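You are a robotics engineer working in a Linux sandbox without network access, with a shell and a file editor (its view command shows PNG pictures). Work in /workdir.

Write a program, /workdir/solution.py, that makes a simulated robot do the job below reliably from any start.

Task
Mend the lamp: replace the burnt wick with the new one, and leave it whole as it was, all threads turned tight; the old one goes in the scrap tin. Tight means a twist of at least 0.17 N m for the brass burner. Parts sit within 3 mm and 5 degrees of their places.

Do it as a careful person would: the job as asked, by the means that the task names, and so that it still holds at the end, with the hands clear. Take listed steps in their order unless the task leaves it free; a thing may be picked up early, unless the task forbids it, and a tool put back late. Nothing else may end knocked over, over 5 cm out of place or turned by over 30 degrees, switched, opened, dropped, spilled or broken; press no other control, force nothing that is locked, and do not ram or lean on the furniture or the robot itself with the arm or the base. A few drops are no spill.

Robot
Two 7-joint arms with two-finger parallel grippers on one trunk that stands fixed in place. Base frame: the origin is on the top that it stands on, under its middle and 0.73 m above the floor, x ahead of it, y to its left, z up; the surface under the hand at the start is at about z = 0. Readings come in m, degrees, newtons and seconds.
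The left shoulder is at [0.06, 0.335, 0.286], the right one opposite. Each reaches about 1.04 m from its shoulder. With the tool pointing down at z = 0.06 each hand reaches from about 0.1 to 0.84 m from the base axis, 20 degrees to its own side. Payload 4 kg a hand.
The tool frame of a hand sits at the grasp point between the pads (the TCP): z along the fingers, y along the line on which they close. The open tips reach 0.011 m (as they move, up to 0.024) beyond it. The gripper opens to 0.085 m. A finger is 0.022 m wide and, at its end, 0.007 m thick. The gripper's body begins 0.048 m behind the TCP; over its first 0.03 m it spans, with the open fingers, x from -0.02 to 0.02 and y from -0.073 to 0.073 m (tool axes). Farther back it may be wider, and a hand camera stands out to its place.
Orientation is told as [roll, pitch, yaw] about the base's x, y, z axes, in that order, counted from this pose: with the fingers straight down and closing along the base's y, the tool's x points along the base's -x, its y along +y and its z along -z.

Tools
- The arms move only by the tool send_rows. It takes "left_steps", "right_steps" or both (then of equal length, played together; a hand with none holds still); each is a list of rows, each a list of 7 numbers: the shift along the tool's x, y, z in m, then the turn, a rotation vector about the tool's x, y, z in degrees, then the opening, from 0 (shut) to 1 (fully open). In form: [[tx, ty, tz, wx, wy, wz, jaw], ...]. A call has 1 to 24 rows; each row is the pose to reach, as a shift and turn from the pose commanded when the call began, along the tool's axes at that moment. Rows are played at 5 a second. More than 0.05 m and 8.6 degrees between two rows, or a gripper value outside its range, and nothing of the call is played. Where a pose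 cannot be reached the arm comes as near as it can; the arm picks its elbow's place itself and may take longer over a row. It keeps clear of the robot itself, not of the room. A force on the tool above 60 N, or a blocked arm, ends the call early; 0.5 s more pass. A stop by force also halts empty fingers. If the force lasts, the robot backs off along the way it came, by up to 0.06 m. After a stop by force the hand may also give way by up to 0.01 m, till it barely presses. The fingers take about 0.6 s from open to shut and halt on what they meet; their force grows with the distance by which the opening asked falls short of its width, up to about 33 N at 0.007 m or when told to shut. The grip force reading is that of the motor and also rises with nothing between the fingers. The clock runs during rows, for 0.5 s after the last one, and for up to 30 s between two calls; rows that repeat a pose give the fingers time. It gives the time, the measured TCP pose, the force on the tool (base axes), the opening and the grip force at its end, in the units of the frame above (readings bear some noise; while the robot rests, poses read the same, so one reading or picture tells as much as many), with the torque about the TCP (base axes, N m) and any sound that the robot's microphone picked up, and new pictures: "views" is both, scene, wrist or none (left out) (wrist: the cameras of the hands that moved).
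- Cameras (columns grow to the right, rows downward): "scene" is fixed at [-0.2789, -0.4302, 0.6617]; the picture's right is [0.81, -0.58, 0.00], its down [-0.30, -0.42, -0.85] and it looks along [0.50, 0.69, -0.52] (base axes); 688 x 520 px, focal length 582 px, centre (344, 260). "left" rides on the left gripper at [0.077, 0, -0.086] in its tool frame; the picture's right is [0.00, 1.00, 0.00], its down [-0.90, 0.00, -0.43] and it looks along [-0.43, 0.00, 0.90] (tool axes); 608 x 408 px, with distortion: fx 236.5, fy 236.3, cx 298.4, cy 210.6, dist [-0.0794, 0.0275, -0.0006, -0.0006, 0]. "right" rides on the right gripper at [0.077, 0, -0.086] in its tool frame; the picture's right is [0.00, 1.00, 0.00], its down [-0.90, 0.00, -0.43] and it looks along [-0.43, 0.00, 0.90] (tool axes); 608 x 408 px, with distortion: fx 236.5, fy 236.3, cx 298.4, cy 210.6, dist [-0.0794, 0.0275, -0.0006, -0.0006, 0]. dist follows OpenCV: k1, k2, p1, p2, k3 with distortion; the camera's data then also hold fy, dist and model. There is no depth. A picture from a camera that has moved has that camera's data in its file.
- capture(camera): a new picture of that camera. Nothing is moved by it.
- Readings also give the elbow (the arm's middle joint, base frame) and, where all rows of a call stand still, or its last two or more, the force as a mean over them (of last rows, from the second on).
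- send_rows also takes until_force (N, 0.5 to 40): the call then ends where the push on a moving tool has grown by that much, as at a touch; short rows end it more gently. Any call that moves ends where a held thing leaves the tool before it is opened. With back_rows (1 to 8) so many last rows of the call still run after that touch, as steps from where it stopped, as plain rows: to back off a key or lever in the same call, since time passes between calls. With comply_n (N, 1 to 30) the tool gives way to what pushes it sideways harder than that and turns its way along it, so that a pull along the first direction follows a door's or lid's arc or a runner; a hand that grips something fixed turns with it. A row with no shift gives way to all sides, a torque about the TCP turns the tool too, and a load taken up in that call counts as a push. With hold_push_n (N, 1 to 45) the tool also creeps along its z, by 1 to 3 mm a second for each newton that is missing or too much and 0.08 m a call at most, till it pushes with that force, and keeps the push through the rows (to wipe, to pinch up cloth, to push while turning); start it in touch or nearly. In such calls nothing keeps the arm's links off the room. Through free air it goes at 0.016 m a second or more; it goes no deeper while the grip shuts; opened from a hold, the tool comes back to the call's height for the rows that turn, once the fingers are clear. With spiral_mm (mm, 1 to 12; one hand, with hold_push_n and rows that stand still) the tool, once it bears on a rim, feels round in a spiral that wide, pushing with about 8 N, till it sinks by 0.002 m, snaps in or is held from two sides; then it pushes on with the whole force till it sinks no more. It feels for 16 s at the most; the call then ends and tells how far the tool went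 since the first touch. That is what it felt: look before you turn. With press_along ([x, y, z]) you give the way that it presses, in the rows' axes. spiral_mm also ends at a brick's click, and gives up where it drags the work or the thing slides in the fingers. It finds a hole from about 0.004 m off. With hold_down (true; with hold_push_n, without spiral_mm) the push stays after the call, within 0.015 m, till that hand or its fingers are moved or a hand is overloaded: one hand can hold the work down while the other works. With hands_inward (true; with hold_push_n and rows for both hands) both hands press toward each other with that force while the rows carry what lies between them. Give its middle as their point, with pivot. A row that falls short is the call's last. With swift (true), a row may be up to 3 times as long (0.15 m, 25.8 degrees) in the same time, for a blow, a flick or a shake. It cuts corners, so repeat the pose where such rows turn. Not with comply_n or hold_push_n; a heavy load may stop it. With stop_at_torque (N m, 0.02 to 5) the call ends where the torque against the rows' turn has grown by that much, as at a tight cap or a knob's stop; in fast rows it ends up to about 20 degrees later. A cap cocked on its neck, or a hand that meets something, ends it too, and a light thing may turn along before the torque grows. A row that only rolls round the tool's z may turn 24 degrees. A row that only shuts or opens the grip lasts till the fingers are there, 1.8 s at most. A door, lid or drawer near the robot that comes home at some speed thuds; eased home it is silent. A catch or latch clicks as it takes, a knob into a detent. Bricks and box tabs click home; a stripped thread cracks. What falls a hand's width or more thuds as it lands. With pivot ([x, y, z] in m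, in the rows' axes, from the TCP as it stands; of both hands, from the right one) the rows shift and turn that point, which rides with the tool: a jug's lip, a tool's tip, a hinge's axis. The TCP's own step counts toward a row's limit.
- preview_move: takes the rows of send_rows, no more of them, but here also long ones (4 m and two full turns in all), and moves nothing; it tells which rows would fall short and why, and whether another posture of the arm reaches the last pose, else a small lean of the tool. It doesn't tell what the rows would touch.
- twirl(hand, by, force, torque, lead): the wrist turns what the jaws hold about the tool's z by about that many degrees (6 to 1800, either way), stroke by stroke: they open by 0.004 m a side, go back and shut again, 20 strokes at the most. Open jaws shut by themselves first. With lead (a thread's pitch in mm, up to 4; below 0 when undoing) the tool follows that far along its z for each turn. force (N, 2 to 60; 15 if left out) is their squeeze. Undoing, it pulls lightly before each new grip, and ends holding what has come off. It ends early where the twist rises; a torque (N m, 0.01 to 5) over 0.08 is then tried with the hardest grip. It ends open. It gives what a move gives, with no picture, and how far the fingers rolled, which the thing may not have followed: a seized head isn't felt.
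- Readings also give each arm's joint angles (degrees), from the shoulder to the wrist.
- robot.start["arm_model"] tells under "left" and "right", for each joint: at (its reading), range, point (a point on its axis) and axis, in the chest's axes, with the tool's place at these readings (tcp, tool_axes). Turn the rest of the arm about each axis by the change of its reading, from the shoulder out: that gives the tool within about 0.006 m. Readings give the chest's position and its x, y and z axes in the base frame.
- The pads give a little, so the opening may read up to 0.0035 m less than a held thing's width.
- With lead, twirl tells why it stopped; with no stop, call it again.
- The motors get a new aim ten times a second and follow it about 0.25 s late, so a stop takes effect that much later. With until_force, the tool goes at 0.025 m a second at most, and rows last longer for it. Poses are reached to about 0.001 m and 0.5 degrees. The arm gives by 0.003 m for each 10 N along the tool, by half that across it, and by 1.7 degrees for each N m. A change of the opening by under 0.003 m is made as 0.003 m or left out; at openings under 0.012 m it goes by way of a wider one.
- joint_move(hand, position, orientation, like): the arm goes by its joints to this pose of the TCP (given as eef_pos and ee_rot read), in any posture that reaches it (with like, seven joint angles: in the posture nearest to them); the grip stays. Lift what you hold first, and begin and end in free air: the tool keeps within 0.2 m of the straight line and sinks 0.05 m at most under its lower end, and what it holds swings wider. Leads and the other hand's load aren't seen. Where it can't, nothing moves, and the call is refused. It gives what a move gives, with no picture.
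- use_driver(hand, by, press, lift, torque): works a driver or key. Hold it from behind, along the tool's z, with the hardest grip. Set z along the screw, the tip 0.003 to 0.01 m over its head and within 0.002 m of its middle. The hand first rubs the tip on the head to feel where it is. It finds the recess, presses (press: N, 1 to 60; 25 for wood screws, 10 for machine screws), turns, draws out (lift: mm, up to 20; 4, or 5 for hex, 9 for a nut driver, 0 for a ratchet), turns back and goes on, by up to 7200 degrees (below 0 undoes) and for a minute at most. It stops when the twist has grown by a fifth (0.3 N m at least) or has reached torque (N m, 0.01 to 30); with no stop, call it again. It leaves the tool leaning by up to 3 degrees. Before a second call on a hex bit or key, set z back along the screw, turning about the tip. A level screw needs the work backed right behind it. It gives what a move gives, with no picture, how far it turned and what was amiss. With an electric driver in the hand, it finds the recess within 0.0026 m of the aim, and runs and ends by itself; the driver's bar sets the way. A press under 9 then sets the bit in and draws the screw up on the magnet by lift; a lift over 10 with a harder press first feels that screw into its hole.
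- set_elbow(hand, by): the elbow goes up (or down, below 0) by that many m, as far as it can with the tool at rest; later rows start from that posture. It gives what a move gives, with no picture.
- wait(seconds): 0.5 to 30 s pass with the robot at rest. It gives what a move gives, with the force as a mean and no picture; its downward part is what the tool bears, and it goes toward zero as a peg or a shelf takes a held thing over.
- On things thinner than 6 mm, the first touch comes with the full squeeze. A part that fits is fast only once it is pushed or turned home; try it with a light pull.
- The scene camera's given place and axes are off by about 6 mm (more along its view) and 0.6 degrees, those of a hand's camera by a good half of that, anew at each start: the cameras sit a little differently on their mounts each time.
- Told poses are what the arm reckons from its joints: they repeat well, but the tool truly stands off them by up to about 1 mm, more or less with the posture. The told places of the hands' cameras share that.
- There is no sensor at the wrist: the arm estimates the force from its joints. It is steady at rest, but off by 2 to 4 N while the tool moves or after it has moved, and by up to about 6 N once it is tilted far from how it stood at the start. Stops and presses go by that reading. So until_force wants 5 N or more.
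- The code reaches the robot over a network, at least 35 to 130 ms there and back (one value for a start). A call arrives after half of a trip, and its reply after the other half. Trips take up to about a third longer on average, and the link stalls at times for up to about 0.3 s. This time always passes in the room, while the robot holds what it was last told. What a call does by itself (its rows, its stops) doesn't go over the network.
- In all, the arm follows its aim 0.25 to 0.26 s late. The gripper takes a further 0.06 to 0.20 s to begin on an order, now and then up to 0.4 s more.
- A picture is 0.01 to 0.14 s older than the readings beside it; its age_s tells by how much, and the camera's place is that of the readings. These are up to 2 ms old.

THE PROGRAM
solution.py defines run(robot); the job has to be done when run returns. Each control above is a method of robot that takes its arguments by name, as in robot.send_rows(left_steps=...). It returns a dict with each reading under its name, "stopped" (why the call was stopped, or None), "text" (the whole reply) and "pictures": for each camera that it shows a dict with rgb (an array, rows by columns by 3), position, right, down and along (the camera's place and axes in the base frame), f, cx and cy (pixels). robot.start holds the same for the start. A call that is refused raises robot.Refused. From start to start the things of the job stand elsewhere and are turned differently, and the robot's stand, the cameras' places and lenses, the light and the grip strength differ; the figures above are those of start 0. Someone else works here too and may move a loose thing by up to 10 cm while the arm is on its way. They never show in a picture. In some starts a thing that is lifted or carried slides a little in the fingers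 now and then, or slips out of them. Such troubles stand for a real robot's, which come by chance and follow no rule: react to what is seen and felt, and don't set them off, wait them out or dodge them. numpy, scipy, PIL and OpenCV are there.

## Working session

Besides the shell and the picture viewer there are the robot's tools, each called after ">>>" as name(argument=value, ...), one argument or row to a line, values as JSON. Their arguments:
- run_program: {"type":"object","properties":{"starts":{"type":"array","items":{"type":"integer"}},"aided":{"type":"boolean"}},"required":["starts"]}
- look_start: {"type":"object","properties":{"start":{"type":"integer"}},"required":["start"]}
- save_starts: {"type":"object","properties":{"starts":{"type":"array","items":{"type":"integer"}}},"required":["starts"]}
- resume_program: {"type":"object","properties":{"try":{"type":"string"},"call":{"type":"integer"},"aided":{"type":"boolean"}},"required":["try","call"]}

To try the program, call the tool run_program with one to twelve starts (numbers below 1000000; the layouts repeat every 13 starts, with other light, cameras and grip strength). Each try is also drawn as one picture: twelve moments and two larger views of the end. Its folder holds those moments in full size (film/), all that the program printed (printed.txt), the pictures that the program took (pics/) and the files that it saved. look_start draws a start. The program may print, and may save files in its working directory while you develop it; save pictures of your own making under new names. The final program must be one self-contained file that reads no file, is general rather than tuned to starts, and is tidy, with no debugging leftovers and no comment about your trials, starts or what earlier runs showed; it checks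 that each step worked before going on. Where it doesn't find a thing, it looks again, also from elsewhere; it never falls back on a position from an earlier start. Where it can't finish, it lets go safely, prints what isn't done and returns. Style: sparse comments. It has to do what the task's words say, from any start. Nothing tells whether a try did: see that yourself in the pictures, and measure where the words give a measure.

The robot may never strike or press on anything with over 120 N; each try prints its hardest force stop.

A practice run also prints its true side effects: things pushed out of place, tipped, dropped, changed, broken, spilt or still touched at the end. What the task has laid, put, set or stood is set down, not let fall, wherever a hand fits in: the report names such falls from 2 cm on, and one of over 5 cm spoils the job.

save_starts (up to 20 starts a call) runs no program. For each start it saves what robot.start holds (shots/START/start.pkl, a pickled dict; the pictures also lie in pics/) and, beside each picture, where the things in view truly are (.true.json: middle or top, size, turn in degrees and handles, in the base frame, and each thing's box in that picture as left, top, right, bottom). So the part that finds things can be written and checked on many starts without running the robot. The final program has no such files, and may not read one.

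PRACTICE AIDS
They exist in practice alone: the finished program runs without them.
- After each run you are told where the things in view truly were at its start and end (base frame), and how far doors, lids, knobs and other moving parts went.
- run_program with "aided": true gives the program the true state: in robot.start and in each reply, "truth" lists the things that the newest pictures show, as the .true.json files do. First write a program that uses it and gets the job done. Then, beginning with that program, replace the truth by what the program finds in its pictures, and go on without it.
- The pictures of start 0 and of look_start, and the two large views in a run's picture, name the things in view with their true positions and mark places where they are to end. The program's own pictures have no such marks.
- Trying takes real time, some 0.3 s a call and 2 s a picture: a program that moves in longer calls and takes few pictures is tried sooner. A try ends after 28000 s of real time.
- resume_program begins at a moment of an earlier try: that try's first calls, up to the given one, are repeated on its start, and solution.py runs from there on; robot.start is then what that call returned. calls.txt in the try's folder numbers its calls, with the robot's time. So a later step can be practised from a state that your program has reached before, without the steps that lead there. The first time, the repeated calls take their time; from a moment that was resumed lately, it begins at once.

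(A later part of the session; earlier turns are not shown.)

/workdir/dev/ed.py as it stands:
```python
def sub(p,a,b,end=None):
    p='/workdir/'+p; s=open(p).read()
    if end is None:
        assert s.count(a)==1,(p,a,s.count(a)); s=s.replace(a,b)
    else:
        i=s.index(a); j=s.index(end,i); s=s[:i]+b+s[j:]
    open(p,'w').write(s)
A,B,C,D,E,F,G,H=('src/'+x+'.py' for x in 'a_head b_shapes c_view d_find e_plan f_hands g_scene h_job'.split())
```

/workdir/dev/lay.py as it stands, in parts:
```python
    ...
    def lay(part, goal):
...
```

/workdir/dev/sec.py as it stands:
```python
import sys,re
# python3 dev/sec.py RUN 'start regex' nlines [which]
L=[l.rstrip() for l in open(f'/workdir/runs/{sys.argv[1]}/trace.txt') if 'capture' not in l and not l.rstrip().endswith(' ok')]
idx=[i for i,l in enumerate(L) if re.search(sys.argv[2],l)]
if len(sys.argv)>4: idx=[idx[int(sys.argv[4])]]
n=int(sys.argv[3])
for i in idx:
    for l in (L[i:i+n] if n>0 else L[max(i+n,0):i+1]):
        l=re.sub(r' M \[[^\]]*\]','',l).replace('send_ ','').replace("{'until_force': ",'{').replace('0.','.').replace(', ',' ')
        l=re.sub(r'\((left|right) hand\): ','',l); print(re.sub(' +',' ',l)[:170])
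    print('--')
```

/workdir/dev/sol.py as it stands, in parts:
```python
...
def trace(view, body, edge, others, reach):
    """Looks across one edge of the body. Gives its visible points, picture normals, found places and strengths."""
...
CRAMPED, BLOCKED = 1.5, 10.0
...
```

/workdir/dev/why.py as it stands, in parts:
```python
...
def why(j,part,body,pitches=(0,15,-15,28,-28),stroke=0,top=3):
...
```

>>> run_program(
  starts=[19,21,22,24,26,27,28,29,31,33,36,38],
  aided=true,
)

```text
start 19: the program ran to its end; ended at 896 s after 767 calls; force stops 0; side effects: none; picture: runs/021_start19/film.png
truly, at the start (base frame, m): oil lamp base middle [0.019, -0.15, 0.081], turned 45.0 degrees; new wick middle [0.147, -0.03, 0.023], turned -10.0 degrees; glass chimney middle [0.019, -0.15, 0.203], turned 45.0 degrees; brass burner middle [0.019, -0.15, 0.135], turned 45.0 degrees; burnt wick middle [0.019, -0.15, 0.143], turned 45.0 degrees; paraffin scrap top [0.015, 0.15, 0.004], turned 84.0 degrees
truly, at the end (base frame, m): oil lamp base middle [0.019, -0.15, 0.081], turned 45.0 degrees; new wick middle [0.019, -0.15, 0.143], turned -145.0 degrees; glass chimney middle [0.142, -0.075, 0.075], turned 45.0 degrees; brass burner middle [0.019, -0.15, 0.135], turned 78.0 degrees; burnt wick middle [0.014, 0.15, 0.027], turned 13.0 degrees; paraffin scrap top [0.015, 0.15, 0.004], turned 84.0 degrees
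Trying again: not where it was: chimney
Trying again: the chimney does not go on
Trying again: the chimney did not come to rest
Trying again: the chimney did not come to rest
Trying again: the chimney did not come to rest
Trying again: the chimney did not come to rest
Trying again: the chimney did not come to rest
Trying again: the chimney did not come to rest
Trying again: the chimney did not come to rest
Trying again: the chimney did not come to rest
Trying again: the chimney did not come to rest
Trying again: the chimney did not come to rest
Trying again: the chimney did not come to rest
Trying again: the chimney did not come to rest
Trying again: the chimney did not come to rest
Trying again: the chimney did not come to rest
Trying again: the chimney did not come to rest
Trying again: the chimney did not come to rest
Trying again: the chimney did not come to rest
Trying again: the chimney did not come to rest
Trying again: the chimney did not come to rest
Trying again: the chimney did not come to rest
Trying again: the chimney did not come to rest
Trying again: the chimney did not come to rest
Trying again: the chimney did not come to rest
Trying again: the chimney did not come to rest
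Trying again: the chimney did not come to rest
Trying again: the chimney did not come to rest
Trying again: the chimney did not come to rest
Trying again: the chimney did not come to rest
Trying again: the chimney did not come to rest
Trying again: the chimney did not come to rest
Stopping: too many attempts
Not done: chimney onto the lamp
clock 896 calls 767 cpu 70

start 21: the program ran to its end; ended at 737 s after 410 calls; force stops 0; side effects: none; picture: runs/021_start21/film.png
truly, at the start (base frame, m): oil lamp base middle [0.142, 0.189, 0.081], turned -93.0 degrees; glass chimney middle [0.142, 0.189, 0.203], turned -93.0 degrees; brass burner middle [0.142, 0.189, 0.135], turned -93.0 degrees; burnt wick middle [0.142, 0.189, 0.143], turned -93.0 degrees; paraffin scrap top [0.135, -0.1, 0.004], turned -96.0 degrees; lamp leaflet middle [0.453, 0.419, 0.133], turned -105.0 degrees
truly, at the end (base frame, m): oil lamp base middle [0.142, 0.189, 0.081], turned -95.0 degrees; new wick middle [0.142, 0.189, 0.143], turned 10.0 degrees; glass chimney middle [0.142, 0.189, 0.203], turned -93.0 degrees; brass burner middle [0.142, 0.189, 0.135], turned 150.0 degrees; burnt wick middle [0.135, -0.1, 0.027], turned 41.0 degrees; paraffin scrap top [0.135, -0.1, 0.004], turned -96.0 degrees
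Trying again: the new wick is not to be seen
Trying again: the new wick is not to be seen
The lamp is mended.
clock 736 calls 410 cpu 59

start 22: the program ran to its end; ended at 577 s after 338 calls; force stops 0; side effects: none; picture: runs/021_start22/film.png
truly, at the start (base frame, m): oil lamp base middle [0.153, 0.079, 0.081], turned -129.0 degrees; new wick middle [0.048, -0.164, 0.023], turned -17.0 degrees; glass chimney middle [0.153, 0.079, 0.203], turned -129.0 degrees; brass burner middle [0.153, 0.079, 0.135], turned -129.0 degrees; burnt wick middle [0.153, 0.079, 0.143], turned -129.0 degrees; paraffin scrap top [0.178, -0.177, 0.004], turned -7.0 degrees; lamp leaflet middle [0.458, 0.258, 0.133], turned -84.0 degrees; scrap tin middle [0.178, -0.177, 0.013], turned -7.0 degrees
truly, at the end (base frame, m): oil lamp base middle [0.153, 0.079, 0.081], turned -130.0 degrees; new wick middle [0.152, 0.08, 0.143], turned -18.0 degrees; glass chimney middle [0.152, 0.079, 0.203], turned -89.0 degrees; brass burner middle [0.153, 0.079, 0.135], turned -9.0 degrees; burnt wick middle [0.178, -0.177, 0.027], turned -129.0 degrees; paraffin scrap top [0.178, -0.177, 0.004], turned -6.0 degrees
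The lamp is mended.
clock 577 calls 338 cpu 37

start 24: the program ran to its end; ended at 556 s after 329 calls; force stops 0; side effects: none; picture: runs/021_start24/film.png
truly, at the start (base frame, m): oil lamp base middle [0.135, 0.187, 0.081], turned -68.0 degrees; new wick middle [0.208, -0.036, 0.023], turned -48.0 degrees; glass chimney middle [0.135, 0.187, 0.203], turned -68.0 degrees; brass burner middle [0.135, 0.187, 0.135], turned -68.0 degrees; burnt wick middle [0.135, 0.187, 0.143], turned -68.0 degrees; paraffin scrap top [0.135, -0.2, 0.004], turned -96.0 degrees; lamp leaflet middle [0.379, 0.278, 0.133], turned -76.0 degrees
truly, at the end (base frame, m): oil lamp base middle [0.134, 0.187, 0.081], turned -74.0 degrees; new wick middle [0.134, 0.186, 0.143], turned -14.0 degrees; glass chimney middle [0.134, 0.187, 0.203], turned 17.0 degrees; brass burner middle [0.134, 0.187, 0.135], turned 132.0 degrees; burnt wick middle [0.135, -0.2, 0.027], turned 16.0 degrees; paraffin scrap top [0.135, -0.2, 0.004], turned -96.0 degrees
Trying again: not where it was: chimney
The lamp is mended.
clock 556 calls 329 cpu 46

start 26: the program ran to its end; ended at 1586 s after 887 calls; force stops 0; side effects: none; picture: runs/021_start26/film.png
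truly, at the start (base frame, m): oil lamp base middle [0.122, 0.166, 0.081], turned -65.0 degrees; new wick middle [0.242, 0.047, 0.023], turned 43.0 degrees; glass chimney middle [0.122, 0.166, 0.203], turned -65.0 degrees; brass burner middle [0.122, 0.166, 0.135], turned -65.0 degrees; burnt wick middle [0.122, 0.166, 0.143], turned -65.0 degrees; paraffin scrap top [0.193, -0.07, 0.004], turned -56.0 degrees; lamp leaflet middle [0.454, 0.276, 0.133], turned -99.0 degrees; scrap tin middle [0.193, -0.07, 0.013], turned -56.0 degrees
truly, at the end (base frame, m): oil lamp base middle [0.122, 0.167, 0.081], turned -65.0 degrees; new wick middle [0.122, 0.167, 0.143], turned 43.0 degrees; glass chimney middle [0.257, 0.144, 0.02], turned 57.0 degrees; brass burner middle [0.122, 0.167, 0.135], turned 47.0 degrees; burnt wick middle [0.193, -0.071, 0.027], turned 19.0 degrees; paraffin scrap top [0.193, -0.07, 0.004], turned -56.0 degrees
Trying again: laid down for the test
Trying again: the chimney is not to be seen
Trying again: the chimney is not to be seen
Trying again: the chimney is not to be seen
Trying again: the chimney is not to be seen
Trying again: the chimney is not to be seen
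Trying again: the chimney is not to be seen
Trying again: the chimney is not to be seen
Trying again: the chimney is not to be seen
Trying again: the chimney is not to be seen
Trying again: the chimney is not to be seen
Trying again: the chimney is not to be seen
Trying again: the chimney is not to be seen
Trying again: the chimney is not to be seen
Trying again: the chimney is not to be seen
Trying again: the chimney is not to be seen
Trying again: the chimney is not to be seen
Stopping: too many attempts
Not done: chimney onto the lamp
clock 1586 calls 887 cpu 133

start 27: the program ran to its end; ended at 628 s after 371 calls; force stops 0; side effects: none; picture: runs/021_start27/film.png
truly, at the start (base frame, m): oil lamp base middle [0.245, 0.257, 0.081], turned -136.0 degrees; new wick middle [0.128, 0.081, 0.023], turned 145.0 degrees; glass chimney middle [0.245, 0.257, 0.203], turned -136.0 degrees; brass burner middle [0.245, 0.257, 0.135], turned -136.0 degrees; burnt wick middle [0.245, 0.257, 0.143], turned -136.0 degrees; paraffin scrap top [0.054, 0.191, 0.004], turned -69.0 degrees; lamp leaflet middle [0.342, 0.64, 0.133], turned -109.0 degrees
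truly, at the end (base frame, m): oil lamp base middle [0.245, 0.257, 0.081], turned -137.0 degrees; new wick middle [0.245, 0.257, 0.143], turned 9.0 degrees; glass chimney middle [0.244, 0.257, 0.203], turned -1.0 degrees; brass burner middle [0.245, 0.257, 0.135], turned -65.0 degrees; burnt wick middle [0.055, 0.192, 0.027], turned -96.0 degrees; paraffin scrap top [0.054, 0.191, 0.004], turned -69.0 degrees
Trying again: the left hand fell short
The lamp is mended.
clock 628 calls 371 cpu 44

start 28: the program ran to its end; ended at 424 s after 254 calls; force stops 0; side effects: none; picture: runs/021_start28/film.png
truly, at the start (base frame, m): oil lamp base middle [0.13, 0.139, 0.081], turned -127.0 degrees; new wick middle [0.169, -0.094, 0.023], turned -83.0 degrees; glass chimney middle [0.13, 0.139, 0.203], turned -127.0 degrees; brass burner middle [0.13, 0.139, 0.135], turned -127.0 degrees; burnt wick middle [0.13, 0.139, 0.143], turned -127.0 degrees; paraffin scrap top [0.135, -0.2, 0.004], turned -96.0 degrees; lamp leaflet middle [0.448, 0.289, 0.133], turned -105.0 degrees
truly, at the end (base frame, m): oil lamp base middle [0.13, 0.139, 0.081], turned -127.0 degrees; new wick middle [0.18, -0.047, 0.013], turned -21.0 degrees; glass chimney middle [0.241, 0.131, 0.02], turned 159.0 degrees; brass burner middle [0.285, -0.105, 0.023], turned -4.0 degrees; burnt wick middle [0.134, -0.201, 0.027], turned 13.0 degrees; paraffin scrap top [0.135, -0.2, 0.004], turned -96.0 degrees
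Trying again: laid down for the test
Stopping: no hand reaches the new wick
Not done: new wick onto the lamp, burner onto the lamp, chimney onto the lamp, burner tight
clock 424 calls 254 cpu 42

start 29: the program ran to its end; ended at 335 s after 190 calls; force stops 0; side effects: none; picture: runs/021_start29/film.png
truly, at the start (base frame, m): oil lamp base middle [0.172, 0.213, 0.081], turned -99.0 degrees; new wick middle [0.137, 0.011, 0.023], turned -180.0 degrees; glass chimney middle [0.172, 0.213, 0.203], turned -99.0 degrees; brass burner middle [0.172, 0.213, 0.135], turned -99.0 degrees; burnt wick middle [0.172, 0.213, 0.143], turned -99.0 degrees; paraffin scrap top [0.135, -0.2, 0.004], turned -96.0 degrees; lamp leaflet middle [0.439, 0.427, 0.133], turned -95.0 degrees
truly, at the end (base frame, m): oil lamp base middle [0.172, 0.213, 0.081], turned -99.0 degrees; new wick middle [0.137, 0.011, 0.023], turned -180.0 degrees; glass chimney middle [0.255, 0.03, 0.075], turned -99.0 degrees; brass burner middle [0.03, 0.134, 0.023], turned 64.0 degrees; burnt wick middle [0.311, 0.153, 0.013], turned -170.0 degrees; paraffin scrap top [0.135, -0.2, 0.004], turned -96.0 degrees
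Trying again: the left hand fell short
Trying again: no way to the tin
Stopping: nowhere to take the old wick
Not done: old wick into the tin, new wick onto the lamp, burner onto the lamp, chimney onto the lamp, burner tight
clock 335 calls 190 cpu 30

start 31: the program ran to its end; ended at 866 s after 508 calls; force stops 0; side effects: none; picture: runs/021_start31/film.png
truly, at the start (base frame, m): oil lamp base middle [0.176, 0.165, 0.081], turned -95.0 degrees; new wick middle [0.161, 0.056, 0.023], turned -25.0 degrees; glass chimney middle [0.176, 0.165, 0.203], turned -95.0 degrees; brass burner middle [0.176, 0.165, 0.135], turned -95.0 degrees; burnt wick middle [0.176, 0.165, 0.143], turned -95.0 degrees; paraffin scrap top [0.135, -0.1, 0.004], turned -96.0 degrees; lamp leaflet middle [0.41, 0.438, 0.133], turned -77.0 degrees
truly, at the end (base frame, m): oil lamp base middle [0.176, 0.165, 0.081], turned -101.0 degrees; new wick middle [0.176, 0.165, 0.143], turned -161.0 degrees; glass chimney middle [0.177, 0.165, 0.203], turned -86.0 degrees; brass burner middle [0.176, 0.165, 0.135], turned 64.0 degrees; burnt wick middle [0.135, -0.099, 0.027], turned -94.0 degrees; paraffin scrap top [0.135, -0.1, 0.004], turned -96.0 degrees
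Trying again: laid down for the test
Trying again: the burner has moved
Trying again: not where it was: burner
Trying again: the chimney is not to be seen
Trying again: the chimney is not to be seen
Trying again: the chimney is not to be seen
The lamp is mended.
clock 866 calls 508 cpu 71

start 33: the program ran to its end; ended at 672 s after 405 calls; force stops 0; side effects: none; picture: runs/021_start33/film.png
truly, at the start (base frame, m): oil lamp base middle [0.208, 0.181, 0.081], turned -126.0 degrees; new wick middle [0.016, 0.131, 0.023], turned -67.0 degrees; glass chimney middle [0.208, 0.181, 0.203], turned -126.0 degrees; brass burner middle [0.208, 0.181, 0.135], turned -126.0 degrees; burnt wick middle [0.208, 0.181, 0.143], turned -126.0 degrees; paraffin scrap top [0.135, -0.1, 0.004], turned -96.0 degrees; lamp leaflet middle [0.304, 0.513, 0.133], turned -76.0 degrees
truly, at the end (base frame, m): oil lamp base middle [0.208, 0.182, 0.081], turned -127.0 degrees; new wick middle [0.208, 0.182, 0.143], turned -67.0 degrees; glass chimney middle [0.208, 0.182, 0.203], turned 95.0 degrees; brass burner middle [0.208, 0.182, 0.135], turned 91.0 degrees; burnt wick middle [0.135, -0.099, 0.027], turned -127.0 degrees; paraffin scrap top [0.135, -0.1, 0.004], turned -96.0 degrees
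Trying again: laid down for the test
Trying again: the chimney is not to be seen
The lamp is mended.
clock 672 calls 405 cpu 47

start 36: the program ran to its end; ended at 414 s after 250 calls; force stops 0; side effects: none; picture: runs/021_start36/film.png
truly, at the start (base frame, m): oil lamp base middle [0.328, -0.057, 0.081], turned -85.0 degrees; new wick middle [0.158, -0.121, 0.023], turned -114.0 degrees; glass chimney middle [0.328, -0.057, 0.203], turned -85.0 degrees; brass burner middle [0.328, -0.057, 0.135], turned -85.0 degrees; burnt wick middle [0.328, -0.057, 0.143], turned -85.0 degrees; paraffin scrap top [0.02, -0.17, 0.004], turned 73.0 degrees
truly, at the end (base frame, m): oil lamp base middle [0.329, -0.057, 0.081], turned -85.0 degrees; new wick middle [0.171, -0.09, 0.013], turned -172.0 degrees; glass chimney middle [0.178, 0.014, 0.075], turned -85.0 degrees; brass burner middle [0.24, -0.194, 0.023], turned 31.0 degrees; burnt wick middle [0.02, -0.17, 0.027], turned -86.0 degrees; paraffin scrap top [0.02, -0.17, 0.004], turned 73.0 degrees
Trying again: the left hand fell short
Stopping: no hand reaches the new wick
Not done: new wick onto the lamp, burner onto the lamp, chimney onto the lamp, burner tight
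clock 414 calls 250 cpu 38

start 38: the program ran to its end; ended at 627 s after 376 calls; force stops 0; side effects: none; picture: runs/021_start38/film.png
truly, at the start (base frame, m): oil lamp base middle [0.141, 0.033, 0.081], turned -70.0 degrees; new wick middle [0.241, -0.162, 0.023], turned 161.0 degrees; glass chimney middle [0.141, 0.033, 0.203], turned -70.0 degrees; brass burner middle [0.141, 0.033, 0.135], turned -70.0 degrees; burnt wick middle [0.141, 0.033, 0.143], turned -70.0 degrees; paraffin scrap top [0.067, -0.148, 0.004], turned -2.0 degrees; lamp leaflet middle [0.462, 0.258, 0.133], turned -107.0 degrees
truly, at the end (base frame, m): oil lamp base middle [0.141, 0.033, 0.081], turned -71.0 degrees; new wick middle [0.141, 0.033, 0.143], turned 25.0 degrees; glass chimney middle [0.141, 0.033, 0.203], turned 15.0 degrees; brass burner middle [0.141, 0.033, 0.135], turned 52.0 degrees; burnt wick middle [0.066, -0.148, 0.027], turned -28.0 degrees; paraffin scrap top [0.067, -0.148, 0.004], turned -2.0 degrees
Trying again: laid down for the test
The lamp is mended.
clock 627 calls 376 cpu 40
```

```bash
cd /workdir
python3 dev/sec.py 021_start19 '> grasp chimney' 48 -1 | cut -c1-150; python3 dev/truth.py runs/021_start19 chimney | sed -n 5,16p
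```

```text
> grasp chimney lamp t=536
> ways_to_hold chimney chimney@[.144 -.1771 .0] ax[.0 .0 1.0] lamp t=536
 ways [(.42 'l') (.44 'l') (.44 'l') (.45 'l') (.46 'l')] cpu 1.2
 [304] 539s l n6 [.0181 -.1497 .3604] [-.2 .2 4.0] F [1.2 .3 1.3] gap .0689
 [305] 541s joint l [.1442 -.1773 .3596] [-.3 .0 -.1] F [.4 .9 1.3] gap .0689
 [307] 542s l n1 [.144 -.1773 .3597] [-.3 .0 -.1] F [.2 1.0 1.2] gap .0535
 [309] 544s l n5 [.1437 -.1773 .1898] [.0 .0 -.1] F [1.8 .3 2.6] gap .0535
 fit ['310_left'] chimney@[.1497 -.1804 .0] ax[.0 -.0 1.0] moved [5.8 -3.3 .0] sup .52
 [311] 545s l n1 [.1496 -.1803 .1897] [-.1 .0 -.1] F [.1 -.1 2.9] gap .0535
 fit ['312_left'] chimney@[.1498 -.1805 .0] ax[-.0 -.0 1.0] moved [.1 -.1 .0] sup .53
 [313] 546s l n1 [.1494 -.1801 .1896] [.0 .0 -.1] F [.1 -.1 2.7] gap .0535
 [314] 550s l n16 {7} [.1503 -.1804 .1265] [.0 .0 -.1] F [1.0 -.6 1.8] gap .0535
 fit ['315_left'] chimney@[.15 -.1805 .0001] ax[-.0 -.0 1.0] moved [.1 .0 .1] sup .55
 [316] 551s l n1 [.1503 -.1804 .1267] [.0 .0 -.1] F [1.0 -.4 2.0] gap .0353
> place lamp t=551
 [318] 552s l n2 [.1503 -.1803 .1622] [.1 .0 -.1] F [1.6 -.9 2.1] gap .0344
 fit ['319_left'] chimney@[.15 -.1801 .0358] ax[-.0 -.002 1.0] moved [.0 .0 .0] sup .12
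 fit ['319_left'] chimney@[.1412 -.1801 .0365] ax[.046 -.002 .999] moved [-5.3 -.0 .6] sup .15
 [320] 553s l n3 [.1393 -.1399 .1623] [-.3 -.1 -.1] F [3.3 -2.2 4.6] gap .0344
 [321] 554s l n3 [.1285 -.0994 .1622] [-.4 -.1 -.1] F [1.1 -3.2 4.0] gap .0344
 [322] 557s l n8 [.0942 -.1243 .3134] [.0 .0 -.1] F [1.4 -1.5 -.4] gap .0344
 [323] 558s l n3 [.061 -.1505 .3131] [.1 .0 -.1] F [.9 -1.6 1.4] gap .0344
> fit_on chimney t=558
 fit ['324_left'] chimney@[.0606 -.1503 .1867] ax[.001 -.002 1.0] moved [-.0 -.0 .0] sup .18
 fit ['324_left'] chimney@[.0599 -.1503 .1881] ax[.0 -.002 1.0] moved [-.7 .0 1.4] sup .18
 fit ['324_left'] lamp@[.0185 -.1496 .0] ax[.003 -.001 1.0] moved [.1 .7 .0] sup .95
 [325] 559s l n3 [.0198 -.1498 .3133] [-.1 -.6 -.1] F [3.7 -1.7 1.2] gap .0344
 [326] 560s l n10 {6} [.0193 -.1496 .308] [.0 -.2 -.1] F [2.0 -.2 2.8] gap .0344 STOP row 4 touch; the commanded pose now lies on the row's line as fa
 [327] 562s l n24 {6} [.0195 -.1497 .308] [.0 -.2 -.1] F [1.6 -.2 3.1] gap .0344 STOP row 5 touch; the commanded pose now lies on the row's line as fa
 [328] 563s l n1 [.0198 -.1493 .3117] [.0 .0 -.1] F [.5 -.3 .7] gap .0344
 [329] 563s l n1 {6} [.0203 -.1502 .3116] [.0 .0 -.1] F [.3 .1 1.3] gap .0344
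 [330] 565s l n24 {6} [.0201 -.1498 .3078] [.0 .0 -.1] F [.3 -.8 2.9] gap .0344 STOP row 7 touch; the commanded pose now lies on the row's line as far
 [331] 566s l n1 [.0203 -.1498 .3121] [.0 .0 -.1] F [1.1 -.8 1.4] gap .0344
 [332] 567s l n1 {6} [.0199 -.1506 .3115] [.3 .3 -.1] F [1.5 -.9 1.2] gap .0344
 [333] 569s l n24 {6} [.0194 -.1503 .3076] [.2 -.1 -.1] F [1.1 -.8 2.1] gap .0344 STOP row 8 touch; the commanded pose now lies on the row's line as f
 [334] 570s l n1 [.0191 -.1509 .3119] [.6 .2 -.1] F [.2 -1.0 1.2] gap .0344
 [335] 570s l n1 {6} [.0195 -.1496 .3115] [.2 .3 -.1] F [1.4 -2.0 1.6] gap .0344
 [336] 572s l n24 {6} [.0195 -.1501 .3076] [.2 .3 -.1] F [2.2 -1.1 2.6] gap .0344 STOP row 7 touch; the commanded pose now lies on the row's line as f
 [337] 573s l n1 [.0192 -.15 .3119] [.2 .5 -.1] F [.7 -.4 1.2] gap .0344
 [338] 574s l n1 [.0192 -.15 .3129] [.2 .5 -.1] F [.9 -.3 .9] gap .0344
 [339] 575s l n3 [.0607 -.1502 .3133] [.2 .5 -.1] F [.6 -.5 1.2] gap .0344
 fit ['340_left'] chimney@[.0594 -.1498 .1869] ax[.009 -.004 1.0] moved [.1 -.0 .0] sup .05
 fit ['340_left'] chimney@[.0597 -.1498 .1914] ax[-.011 -.004 1.0] moved [-1.1 -.0 4.5] sup .14
 fit ['340_left'] lamp@[.0192 -.15 .0] ax[.002 -.001 1.0] moved [.4 -.3 .0] sup .94
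 [341] 576s l n3 [.0204 -.1501 .3134] [.2 .5 -.1] F [1.0 -1.3 1.2] gap .0344
 [342] 578s l n10 {6} [.02 -.1501 .3078] [.3 .5 -.1] F [.8 -1.0 3.1] gap .0344 STOP row 4 touch; the commanded pose now lies on the row's line as far 
 [343] 579s l n24 {6} [.0199 -.15 .3078] [.2 .4 -.1] F [1.0 -1.5 2.3] gap .0344 STOP row 5 touch; the commanded pose now lies on the row's line as far
 [344] 580s l n1 [.0208 -.1497 .3122] [.2 .5 -.1] F [-.2 -1.6 -.4] gap .0344
--
67 glass chimney ([0.15, -0.18, 0.075], 39.0, 0)
319 glass chimney ([0.15, -0.181, 0.075], 45.0, 0)
324 glass chimney ([0.06, -0.151, 0.226], 45.0, 1)
340 glass chimney ([0.077, -0.15, 0.229], 46.0, 15)
362 glass chimney ([0.078, -0.15, 0.229], 46.0, 15)
393 glass chimney ([0.078, -0.15, 0.229], 46.0, 16)
398 glass chimney ([0.15, -0.075, 0.079], 46.0, 12)
405 glass chimney ([0.151, -0.074, 0.112], 46.0, 12)
410 glass chimney ([0.148, -0.074, 0.078], 45.0, 10)
417 glass chimney ([0.148, -0.074, 0.113], 45.0, 10)
422 glass chimney ([0.148, -0.075, 0.078], 45.0, 10)
429 glass chimney ([0.148, -0.074, 0.113], 45.0, 10)
```

```bash
cd /workdir && wc -l src/* && cat src/a_head* src/b_shapes* src/c_view*
```

```text
   61 src/a_head.py
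  112 src/b_shapes.py
  229 src/c_view.py
  114 src/d_find.py
  208 src/e_plan.py
  119 src/f_hands.py
  136 src/g_scene.py
  511 src/h_job.py
 1490 total
"""Mend the oil lamp: chimney and burner off, wicks swapped, burner and chimney on."""
from dataclasses import dataclass, replace
from functools import cached_property

import cv2
import numpy as np
from scipy import ndimage
from scipy.linalg import block_diag
from scipy.spatial.transform import Rotation

X, Y, Z = np.eye(3)
DOWN = np.diag([-1.0, 1.0, -1.0])
FULL_GAP = 0.085


class Trouble(Exception):
    """A step did not work; the job looks again and carries on from what it finds."""


class GiveUp(Exception):
    """The job cannot be finished."""


def unit(v):
    return v / np.maximum(np.linalg.norm(v, axis=-1, keepdims=True), 1e-12)


def turn(vectors):
    return Rotation.from_rotvec(np.reshape(vectors, (-1, 3))).as_matrix().reshape(*np.shape(vectors), 3)


def upright_tool(yaw):
    return turn(np.multiply.outer(yaw, Z)) @ DOWN


def at_height(points, z):
    return points * (X + Y) + np.multiply.outer(z, Z)


def apart(a, b):
    """The distance as seen from above."""
    return np.linalg.norm((a - b)[..., :2], axis=-1)


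def rotation_between(a, b):
    """Rotation vectors, in the base frame, that take the axes a to the axes b."""
    product = b @ np.swapaxes(a, -1, -2)
    return Rotation.from_matrix(product.reshape(-1, 3, 3)).as_rotvec().reshape(*product.shape[:-2], 3)


def righting(axis):
    """The least rotation that stands this axis up."""
    return turn(unit(np.cross(axis, Z)) * np.arccos(np.clip(axis[2], -1, 1)))


def frame_along(axis):
    """Columns: two directions across the axis, then the axis."""
    first = unit(np.cross(Y if abs(axis[1]) < 0.9 else X, axis))
    return np.column_stack([first, np.cross(axis, first), axis])


# ---------------------------------------------------------------- the things

@dataclass(frozen=True, eq=False)
class Shape:
    """A solid of revolution, in m from its foot; the tin counts as one that lies.

    spots: (colour, height, aside, above), places in its picture, mirrored about the axis.
    edges: (kind, measures, shade), where the shade falls off outward across the edge.
    solids: (bottom, top, radius) of cylinders that hide what lies behind them.
    seat, meets: the height of its foot on the lamp, and where the close fit begins.
    rest: the height of its axis when it lies.
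    hold, lying_hold, width: where the fingers take it, and their gap then.
    """
    name: str
    height: float
    radius: float
    spots: tuple
    edges: tuple = ()
    solids: tuple = ()
    seat: float = 0.0
    meets: float = 0.0
    rest: float = 0.0
    hold: float = 0.0
    lying_hold: float = 0.0
    width: float = 0.0


@dataclass(frozen=True)
class Body:
    shape: Shape
    foot: np.ndarray
    axis: np.ndarray

    def point(self, height):
        return self.foot + height * self.axis

    @property
    def middle(self):
        return self.point(self.shape.height / 2)

    @property
    def top(self):
        return self.point(self.shape.height)

    @property
    def stands(self):
        return self.axis[2] > 0.7


def wick(name, cloth, tip, edges):
    spots = ((tip, 0.046, 0.0095, 0), (tip, 0.04, 0.005, 0), (cloth, 0.026, 0.006, -0.003),
             ("brass", 0.004, 0.004, -0.008), ("brass", 0.003, 0.009, -0.005), ("table", 0.012, 0.021, 0),
             ("table", 0.038, 0.02, 0), ("table", 0, 0.008, -0.021), ("table", 0.046, 0.008, 0.019))
    return Shape(name, 0.046, 0.014, spots, (*edges, ("rim", (0.0024, 0.0141), "brass")), ((0.0, 0.0455, 0.011),),
                 seat=0.120, meets=0.162, rest=0.013, hold=0.036, lying_hold=0.03, width=0.0225)


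NEW_WICK = wick("new wick", "pale", "pale", (
    ("rim", (0.046, 0.01146), "light"), ("rim", (0.046, 0.0082), "dark"),
    ("side", (0.015, 0.044, 0.0115, 0.0115), "grey"), ("rim", (0.0139, 0.0115), "blue")))
OLD_WICK = wick("old wick", "thing", "dark", (
    ("rim", (0.046, 0.0115), "dark"), ("rim", (0.0466, 0.00835), "dark"),
    ("side", (0.035, 0.045, 0.0114, 0.0114), "dark"), ("rim", (0.0332, 0.0115), "dark")))
BURNER = Shape(
    "burner", 0.046, 0.0255,
    spots=(("brass", 0.018, 0.019, 0), ("brass", 0.014, 0.008, -0.014), ("brass", 0.032, 0.009, 0),
           ("brass", 0.046, 0.0125, 0), ("table", 0.018, 0.035, 0), ("table", 0, 0.015, -0.031),
           ("table", 0.046, 0.018, 0.026)),
    edges=(("rim", (0.0457, 0.01426), "light"), ("rim", (0.0463, 0.01195), "dark"), ("rim", (0.0341, 0.0245), "light"),
           ("side", (0.028, 0.043, 0.0143, 0.0141), "any"), ("rim", (0.0228, 0.0255), "light"),
           ("rim", (0.0155, 0.0257), "brass")),
    solids=((0.0, 0.016, 0.0185), (0.016, 0.0225, 0.0243), (0.0225, 0.0452, 0.0133)),
    seat=0.112, meets=0.154, rest=0.0248, hold=0.026, lying_hold=0.02, width=0.0507)
CHIMNEY = Shape(
    "chimney", 0.150, 0.0215,
    spots=(*(("glass", height, 0.009, 0) for height in (0.005, 0.04, 0.075, 0.11, 0.145)),
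           *(("clear", height, 0.03, 0) for height in (0.01, 0.075, 0.14)),
           ("clear", 0, 0.008, -0.03), ("clear", 0.15, 0.008, 0.026)),
    edges=(("rim", (0.150, 0.0178), "warm"), ("rim", (0.150, 0.0159), "cool"), ("rim", (0.001, 0.0214), "warm"),
           ("side", (0.07, 0.145, 0.0176, 0.0176), "warm"), ("side", (0.002, 0.025, 0.0211, 0.0212), "warm")),
    seat=0.128, meets=0.146, rest=0.02, hold=0.127, lying_hold=0.115, width=0.0353)
LAMP = Shape(
    "lamp", 0.162, 0.064,
    spots=(("red", 0.069, 0.047, 0), ("red", 0.069, 0.036, -0.025), ("red", 0.069, 0.012, -0.038),
           ("red", 0.069, 0.043, 0.015), ("brass", 0.112, 0.016, -0.006), ("table", 0.069, 0.066, 0.015),
           ("table", 0.069, 0.05, 0.045), ("table", 0, 0.073, -0.02), ("table", 0, 0.035, -0.068)),
    edges=(("rim", (0.003, 0.064), "shadow"), ("ball", (0.0688, 0.0549, 0.0293), "red"),
           ("rim", (0.1014, 0.022), "light"), ("rim", (0.162, 0.0065), "light")),
    solids=((0.060, 0.078, 0.0535), (0.050, 0.088, 0.044), (0.088, 0.1115, 0.018), (0.112, 0.160, 0.007)))
TIN = Shape(
    "tin", 0.12, 0.045,
    spots=(*(("pale", height, aside, 0) for height in (0.012, 0.06, 0.108) for aside in (0.01, 0.033)),
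           *(("table", height, 0.058, 0) for height in (0.015, 0.06, 0.105)),
           ("table", -0.018, 0.022, 0), ("table", 0.138, 0.022, 0)),
    edges=(("tray", (0.013, 0.045, 0.06), "light"),), rest=0.013)
MENDED = [NEW_WICK, BURNER, CHIMNEY]
THREAD_RISE, TIN_FLOOR = 0.003, 0.004


def stacked(parts):
    """The lamp with these parts on it, and the edges that can be trusted then."""
    edges, solids = list(LAMP.edges), list(LAMP.solids)
    for part in parts:
        solids += [(bottom + part.seat, min(top + part.seat, 0.161), radius) for bottom, top, radius in part.solids]
        if part is not BURNER and (part is CHIMNEY or CHIMNEY not in parts):
            for kind, measures, shade in part.edges:
                heights = 2 if kind == "side" else 1
                if measures[0] > 0.01:
                    edges.append((kind, (*np.add(measures[:heights], part.seat), *measures[heights:]), shade))
    return replace(LAMP, edges=tuple(edges), solids=tuple(solids))


# ---------------------------------------------------------------- pictures

SHADES = {"light": (0.33, 0.34, 0.33), "dark": (-0.33, -0.34, -0.33), "red": (0.8, -0.8, 0.0),
          "brass": (0.4, 0.4, -0.8), "blue": (0.0, 0.0, 1.0), "warm": (1.0, 0.0, 0.0), "cool": (-1.0, 0.0, 0.0),
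          "grey": (0.8, 0.0, -0.8), "shadow": (0.0, 0.0, -1.0)}
TABLE_TINT = np.float32([-0.18, 0.02, 0.16])


def sample(image, uv):
    flat = uv.reshape(-1, 2).astype(np.float32)
    count = len(flat)
    flat = np.resize(flat, (count // 1024 + 1, 1024, 2))
    values = cv2.remap(image, flat, None, cv2.INTER_LINEAR, borderMode=cv2.BORDER_REPLICATE)
    return values.reshape(-1, *image.shape[2:])[:count].reshape(uv.shape[:-1] + image.shape[2:])


def ramp(values, zero, one):
    return np.clip((values - zero) / (one - zero), 0, 1)


def tip_reach(gap):
    return 0.011 + 0.013 * (1.0 - min(gap / FULL_GAP, 1.0) ** 2.5)


class Mount:
    """Where a hand's camera is told to sit on the tool, how it sits off that (shift, turn), and how well this is known."""
    SPREAD = np.array([0.0035] * 3 + [0.006] * 3)

    def __init__(self, picture, tool_position, tool_axes):
        self.place = (picture["position"] - tool_position) @ tool_axes
        self.axes = tool_axes.T @ np.array([picture["right"], picture["down"], picture["along"]], float).T
        self.offset, self.certainty, self.checks = np.zeros(6), np.eye(6), 0


class View:
    """A picture of a hand's camera."""

    def __init__(self, picture, tool_position, tool_axes, gap, mount):
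        self.image = cv2.GaussianBlur(picture["rgb"].astype(np.float32), (0, 0), 0.6)
        self.told_centre, self.told_axes = tool_position + tool_axes @ mount.place, tool_axes @ mount.axes
        self.focal = np.array([picture["f"], picture.get("fy", picture["f"])])
        self.middle = np.array([picture["cx"], picture["cy"]])
        self.dist = np.array(picture.get("dist", np.zeros(5)), float)
        self.tool_position, self.tool_axes, self.mount = tool_position, tool_axes, mount
        self.open = self._beside_fingers(gap)

    @cached_property
    def colours(self):
        """How well each pixel goes with each kind of surface, judged against the table's blue."""
        logs = np.log(self.image + 6)
        plain = (logs[..., 2] > logs[..., 0] + 0.1) & (logs[..., 2] > logs[..., 1]) & (self.open > 0)
        table = np.median(logs[plain], 0) if plain.any() else np.median(logs, (0, 1)) + TABLE_TINT
        red, green, blue = np.moveaxis(logs - table + TABLE_TINT, -1, 0)
        bright, cool = (red + green + blue) / 3, (blue - red) / (TABLE_TINT[2] - TABLE_TINT[0])
        around = cv2.medianBlur(np.clip(cool * 100, 0, 255).astype(np.uint8), 61) / np.float32(100)
        table = ramp(cool, 0.35, 0.6) * ramp(bright, -1.1, -0.7)
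        glass = ramp(around - cool, 0.06, 0.18) * ramp(cool, -0.1, 0.15)
        return {"table": table, "thing": 1 - table, "glass": glass, "clear": table * (1 - glass),
                "red": ramp(red - green, 0.25, 0.5) * ramp(blue - green, -0.15, -0.03),
                "brass": ramp(green - blue, 0.2, 0.4) * ramp(red - green, -0.05, 0.05) * ramp(red + blue - 2 * green, 0.25, 0.1),
                "floor": ramp(red - green, 0.22, 0.35) * ramp(green - blue, 0.05, 0.12) * ramp(red + blue - 2 * green, 0.05, 0.15),
                "pale": ramp(cool, 0.55, 0.3) * ramp(cool, -1.1, -0.7) * ramp(bright, -1.0, -0.6),
                "dark": ramp(bright, -0.4, -0.8) * ramp(np.abs(cool), 0.8, 0.5)}

    @property
    def centre(self):
        return self.told_centre + self.told_axes @ self.mount.offset[:3]

    def project(self, points):
        local = (points - self.centre) @ (self.told_axes @ turn(self.mount.offset[3:]))
        depth = np.maximum(local[..., 2], 1e-3)
        x, y = np.clip(local[..., 0] / depth, -3, 3), np.clip(local[..., 1] / depth, -3, 3)
        k1, k2, p1, p2, k3 = self.dist
        rr = x * x + y * y
        scale = 1 + rr * (k1 + rr * (k2 + rr * k3))
        bent = np.stack([x * scale + 2 * p1 * x * y + p2 * (rr + 2 * x * x),
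                         y * scale + 2 * p2 * x * y + p1 * (rr + 2 * y * y)], -1)
        return bent * self.focal + self.middle

    def shows(self, uv):
        return sample(self.open, uv) > 0.5

    def _beside_fingers(self, gap):
        mask = np.ones(self.image.shape[:2], np.float32)
        mask[:3], mask[round(0.88 * len(mask)):], mask[:, :3], mask[:, -3:] = 0, 0, 0, 0
        half, tip = gap / 2, tip_reach(gap)
        pad = [(0.011, y, z) for y in (half, half + 0.008) for z in (tip - 0.001, tip - 0.038)]
        pad.append((0.007, half + 0.018, tip - 0.02))
        links = [(0.015, half + 0.002, tip - 0.041), (0.014, half + 0.034, tip - 0.038), (0.014, 0.074, -0.07),
                 (0.02, 0.008, -0.08), (0.02, 0.04, -0.085)]
        for part in (pad, links):
            for side in (1, -1):
                corners = np.array([(s * x, side * y, z) for x, y, z in part for s in (1, -1)])
                uv = self.project(self.tool_position + corners @ self.tool_axes.T)
                cv2.fillConvexPoly(mask, cv2.convexHull(np.clip(uv, -3000, 3000).astype(np.int32)), 0.0)
        return cv2.erode(mask, np.ones((3, 3), np.uint8))


def edge_points(kind, measures, eye):
    """Points of one edge as seen from the eye, with their tangents and outward directions (body frame)."""
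    angle = np.arange(48) * np.pi / 24
    ring = np.stack([np.cos(angle), np.sin(angle), 0 * angle], -1)
    if kind == "rim":
        return ring * measures[1] + measures[0] * Z, np.cross(Z, ring), ring
    if kind == "tray":
        outward = np.repeat([Y, -Y, Z, -Z], 12, 0)
        tangents = np.cross(X, outward)
        points = (outward + np.tile(np.linspace(-0.7, 0.7, 12), 4)[:, None] * tangents) * measures
        return points + (np.sign(eye[0]) * measures[0], 0, measures[2]), tangents, outward
    if kind == "ball":
        middle, scale = measures[0] * Z, np.array([measures[1], measures[1], measures[2]])
        sight = (eye - middle) / scale
        across = ring @ frame_along(unit(sight)).T
        inverse = 1 / (sight @ sight)
        points = middle + scale * (sight * inverse + np.sqrt(1 - inverse) * across)
        return points, scale * np.cross(unit(sight), across), scale * across
    z0, z1, r0, r1 = measures
    slope = (r1 - r0) / (z1 - z0)
    facing = (r0 + slope * (eye[2] - z0)) / max(np.hypot(eye[0], eye[1]), 1e-6)
    angle = np.arctan2(eye[1], eye[0]) + np.arccos(np.clip(facing, -1, 1)) * np.repeat([1, -1], 12)
    ring = np.stack([np.cos(angle), np.sin(angle), 0 * angle], -1)
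    z = np.tile(np.linspace(z0, z1, 12), 2)[:, None]
    points = ring * (r0 + slope * (z - z0)) + z * Z
    keep = np.full(24, abs(facing) < 0.9)
    return points[keep], (Z + slope * ring)[keep], ring[keep]


def hidden(points, eye, bodies):
    result = np.zeros(points.shape[:-1], bool)
    for body in bodies:
        frame = frame_along(body.axis)
        start = (points - body.foot) @ frame
        way = (eye - points) @ frame
        rise = np.where(np.abs(way[..., 2]) < 1e-9, 1e-9, way[..., 2])
        nearest = -np.sum(start[..., :2] * way[..., :2], -1) / (np.sum(way[..., :2] ** 2, -1) + 1e-12)
        for bottom, top, radius in body.shape.solids:
            a, b = (bottom - start[..., 2]) / rise, (top - start[..., 2]) / rise
            low, high = np.maximum(np.minimum(a, b), 0), np.minimum(np.maximum(a, b), 1)
            t = np.minimum(np.maximum(nearest, low), high)
            result |= (low < high) & (np.linalg.norm(start[..., :2] + t[..., None] * way[..., :2], axis=-1) < radius)
    return result


def trace(view, body, edge, others, reach):
    """Looks across one edge of the body. Gives its visible points, picture normals, found places and strengths."""
    kind, measures, shade = edge
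    frame = frame_along(body.axis)
    points, tangents, outward = (v @ frame.T for v in edge_points(kind, measures, (view.centre - body.foot) @ frame))
    points = points + body.foot
    uv = view.project(points)
    normals = unit(view.project(points + 1e-4 * unit(tangents)) - uv)[:, ::-1] * [1, -1]
    normals *= np.sign(np.sum(normals * (view.project(points + 1e-4 * unit(outward)) - uv), -1))[:, None]
    seen = view.shows(uv + 2 * normals) & view.shows(uv - 2 * normals)
    seen &= ~hidden(points + 0.001 * unit(outward), view.centre, [body, *others])
    points, uv, normals = points[seen], uv[seen], normals[seen]
    steps = np.arange(-reach - 1.0, reach + 1.01, 0.5)
    colours = sample(view.image, uv[:, None] + steps[:, None] * normals[:, None])
    drop = colours[:, :-2] - colours[:, 2:]
    drop = np.linalg.norm(drop, axis=-1) / np.sqrt(3) if shade == "any" else drop @ SHADES[shade]
    left, mid, right = drop[:, :-2], drop[:, 1:-1], drop[:, 2:]
    merit = np.where((mid >= left) & (mid > right) & (mid > 0), np.sqrt(np.abs(mid)), 0.0)
    merit = merit * np.exp(-(steps[2:-2] / reach) ** 2)
    rows, best = np.arange(len(uv)), np.argmax(merit, 1)
    a, b, c = left[rows, best], mid[rows, best], right[rows, best]
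    offset = steps[2:-2][best] + 0.25 * (a - c) / np.minimum(a - 2 * b + c, -1e-6)
    strength = np.where(merit[rows, best] > 0, b, 0.0)
    return points, normals, np.sum(uv * normals, -1) + np.where(strength > 0, offset, 0.0), strength


def moved(body, twist):
    """The body shifted by twist[:3] and turned by twist[3:] about its middle."""
    axis = turn(twist[3:]) @ body.axis
    return replace(body, foot=body.middle + twist[:3] - body.shape.height / 2 * axis, axis=axis)


def shift(direction, spread):
    return np.concatenate([direction * spread, np.zeros(3)])


def swing(direction, spread):
    return np.concatenate([np.zeros(3), direction * spread])


SUPPORT = 0.45
ON_TABLE = (shift(X, 0.02), shift(Y, 0.02))
STANDING = (*ON_TABLE, shift(Z, 0.0004), swing(X, 0.005), swing(Y, 0.005))
LYING = (*ON_TABLE, shift(Z, 0.001), swing(X, 0.04), swing(Y, 0.04), swing(Z, 0.2))


def fit(views, body, freedoms=STANDING, others=(), reaches=(8, 8, 6, 4, 3, 2, 2), calibrate=False):
    """Lays the body's edges on the pictures. Gives the body and the share of its edges that were found."""
    basis, mount = np.array(freedoms), views[0].mount
    count, start, offset = len(basis), body, mount.offset
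    prior = block_diag(np.eye(count), mount.certainty) if calibrate else np.eye(count)
    state = np.zeros(len(prior))
    for reach in reaches:
        traces = [[np.concatenate(column) for column in
                   zip(*(trace(view, body, edge, others, reach) for edge in body.shape.edges))] for view in views]
        found, strength = (np.concatenate([t[k] for t in traces]) for k in (2, 3))
        if len(found) < 30:
            mount.offset = offset
            return start, 0.0

        def predict(change):
            twist = change[:count] @ basis
            if calibrate:
                mount.offset = offset + (state + change)[count:] * Mount.SPREAD
            places = [t[0] + twist[:3] + np.cross(twist[3:], t[0] - body.middle) for t in traces]
            return np.concatenate([np.sum(view.project(p) * t[1], -1) for view, p, t in zip(views, places, traces)])

        now = predict(np.zeros(len(state)))
        slopes = np.column_stack([(predict(step) - now) / 1e-3 for step in 1e-3 * np.eye(len(state))])
        change = np.zeros(len(state))
        for scale in (reach / 2, reach / 4, reach / 4):
            error = found - now - slopes @ change
            weight = 0.5 * np.minimum(strength / 10, 1) ** 2 / (1 + (error / scale) ** 2) ** 2
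            square = (slopes.T * weight) @ slopes + prior
            change = np.linalg.solve(square, (slopes.T * weight) @ (found - now) - prior @ state)
        support = np.mean((np.abs(found - predict(change)) < 1.0) & (strength > 2.5))
        state = state + change
        body = moved(start, state[:count] @ basis)
    if calibrate and support > SUPPORT:
        mount.certainty = np.linalg.inv(np.linalg.inv(square)[count:, count:])
        mount.checks += 1
    else:
        mount.offset = offset
    return body, support
```

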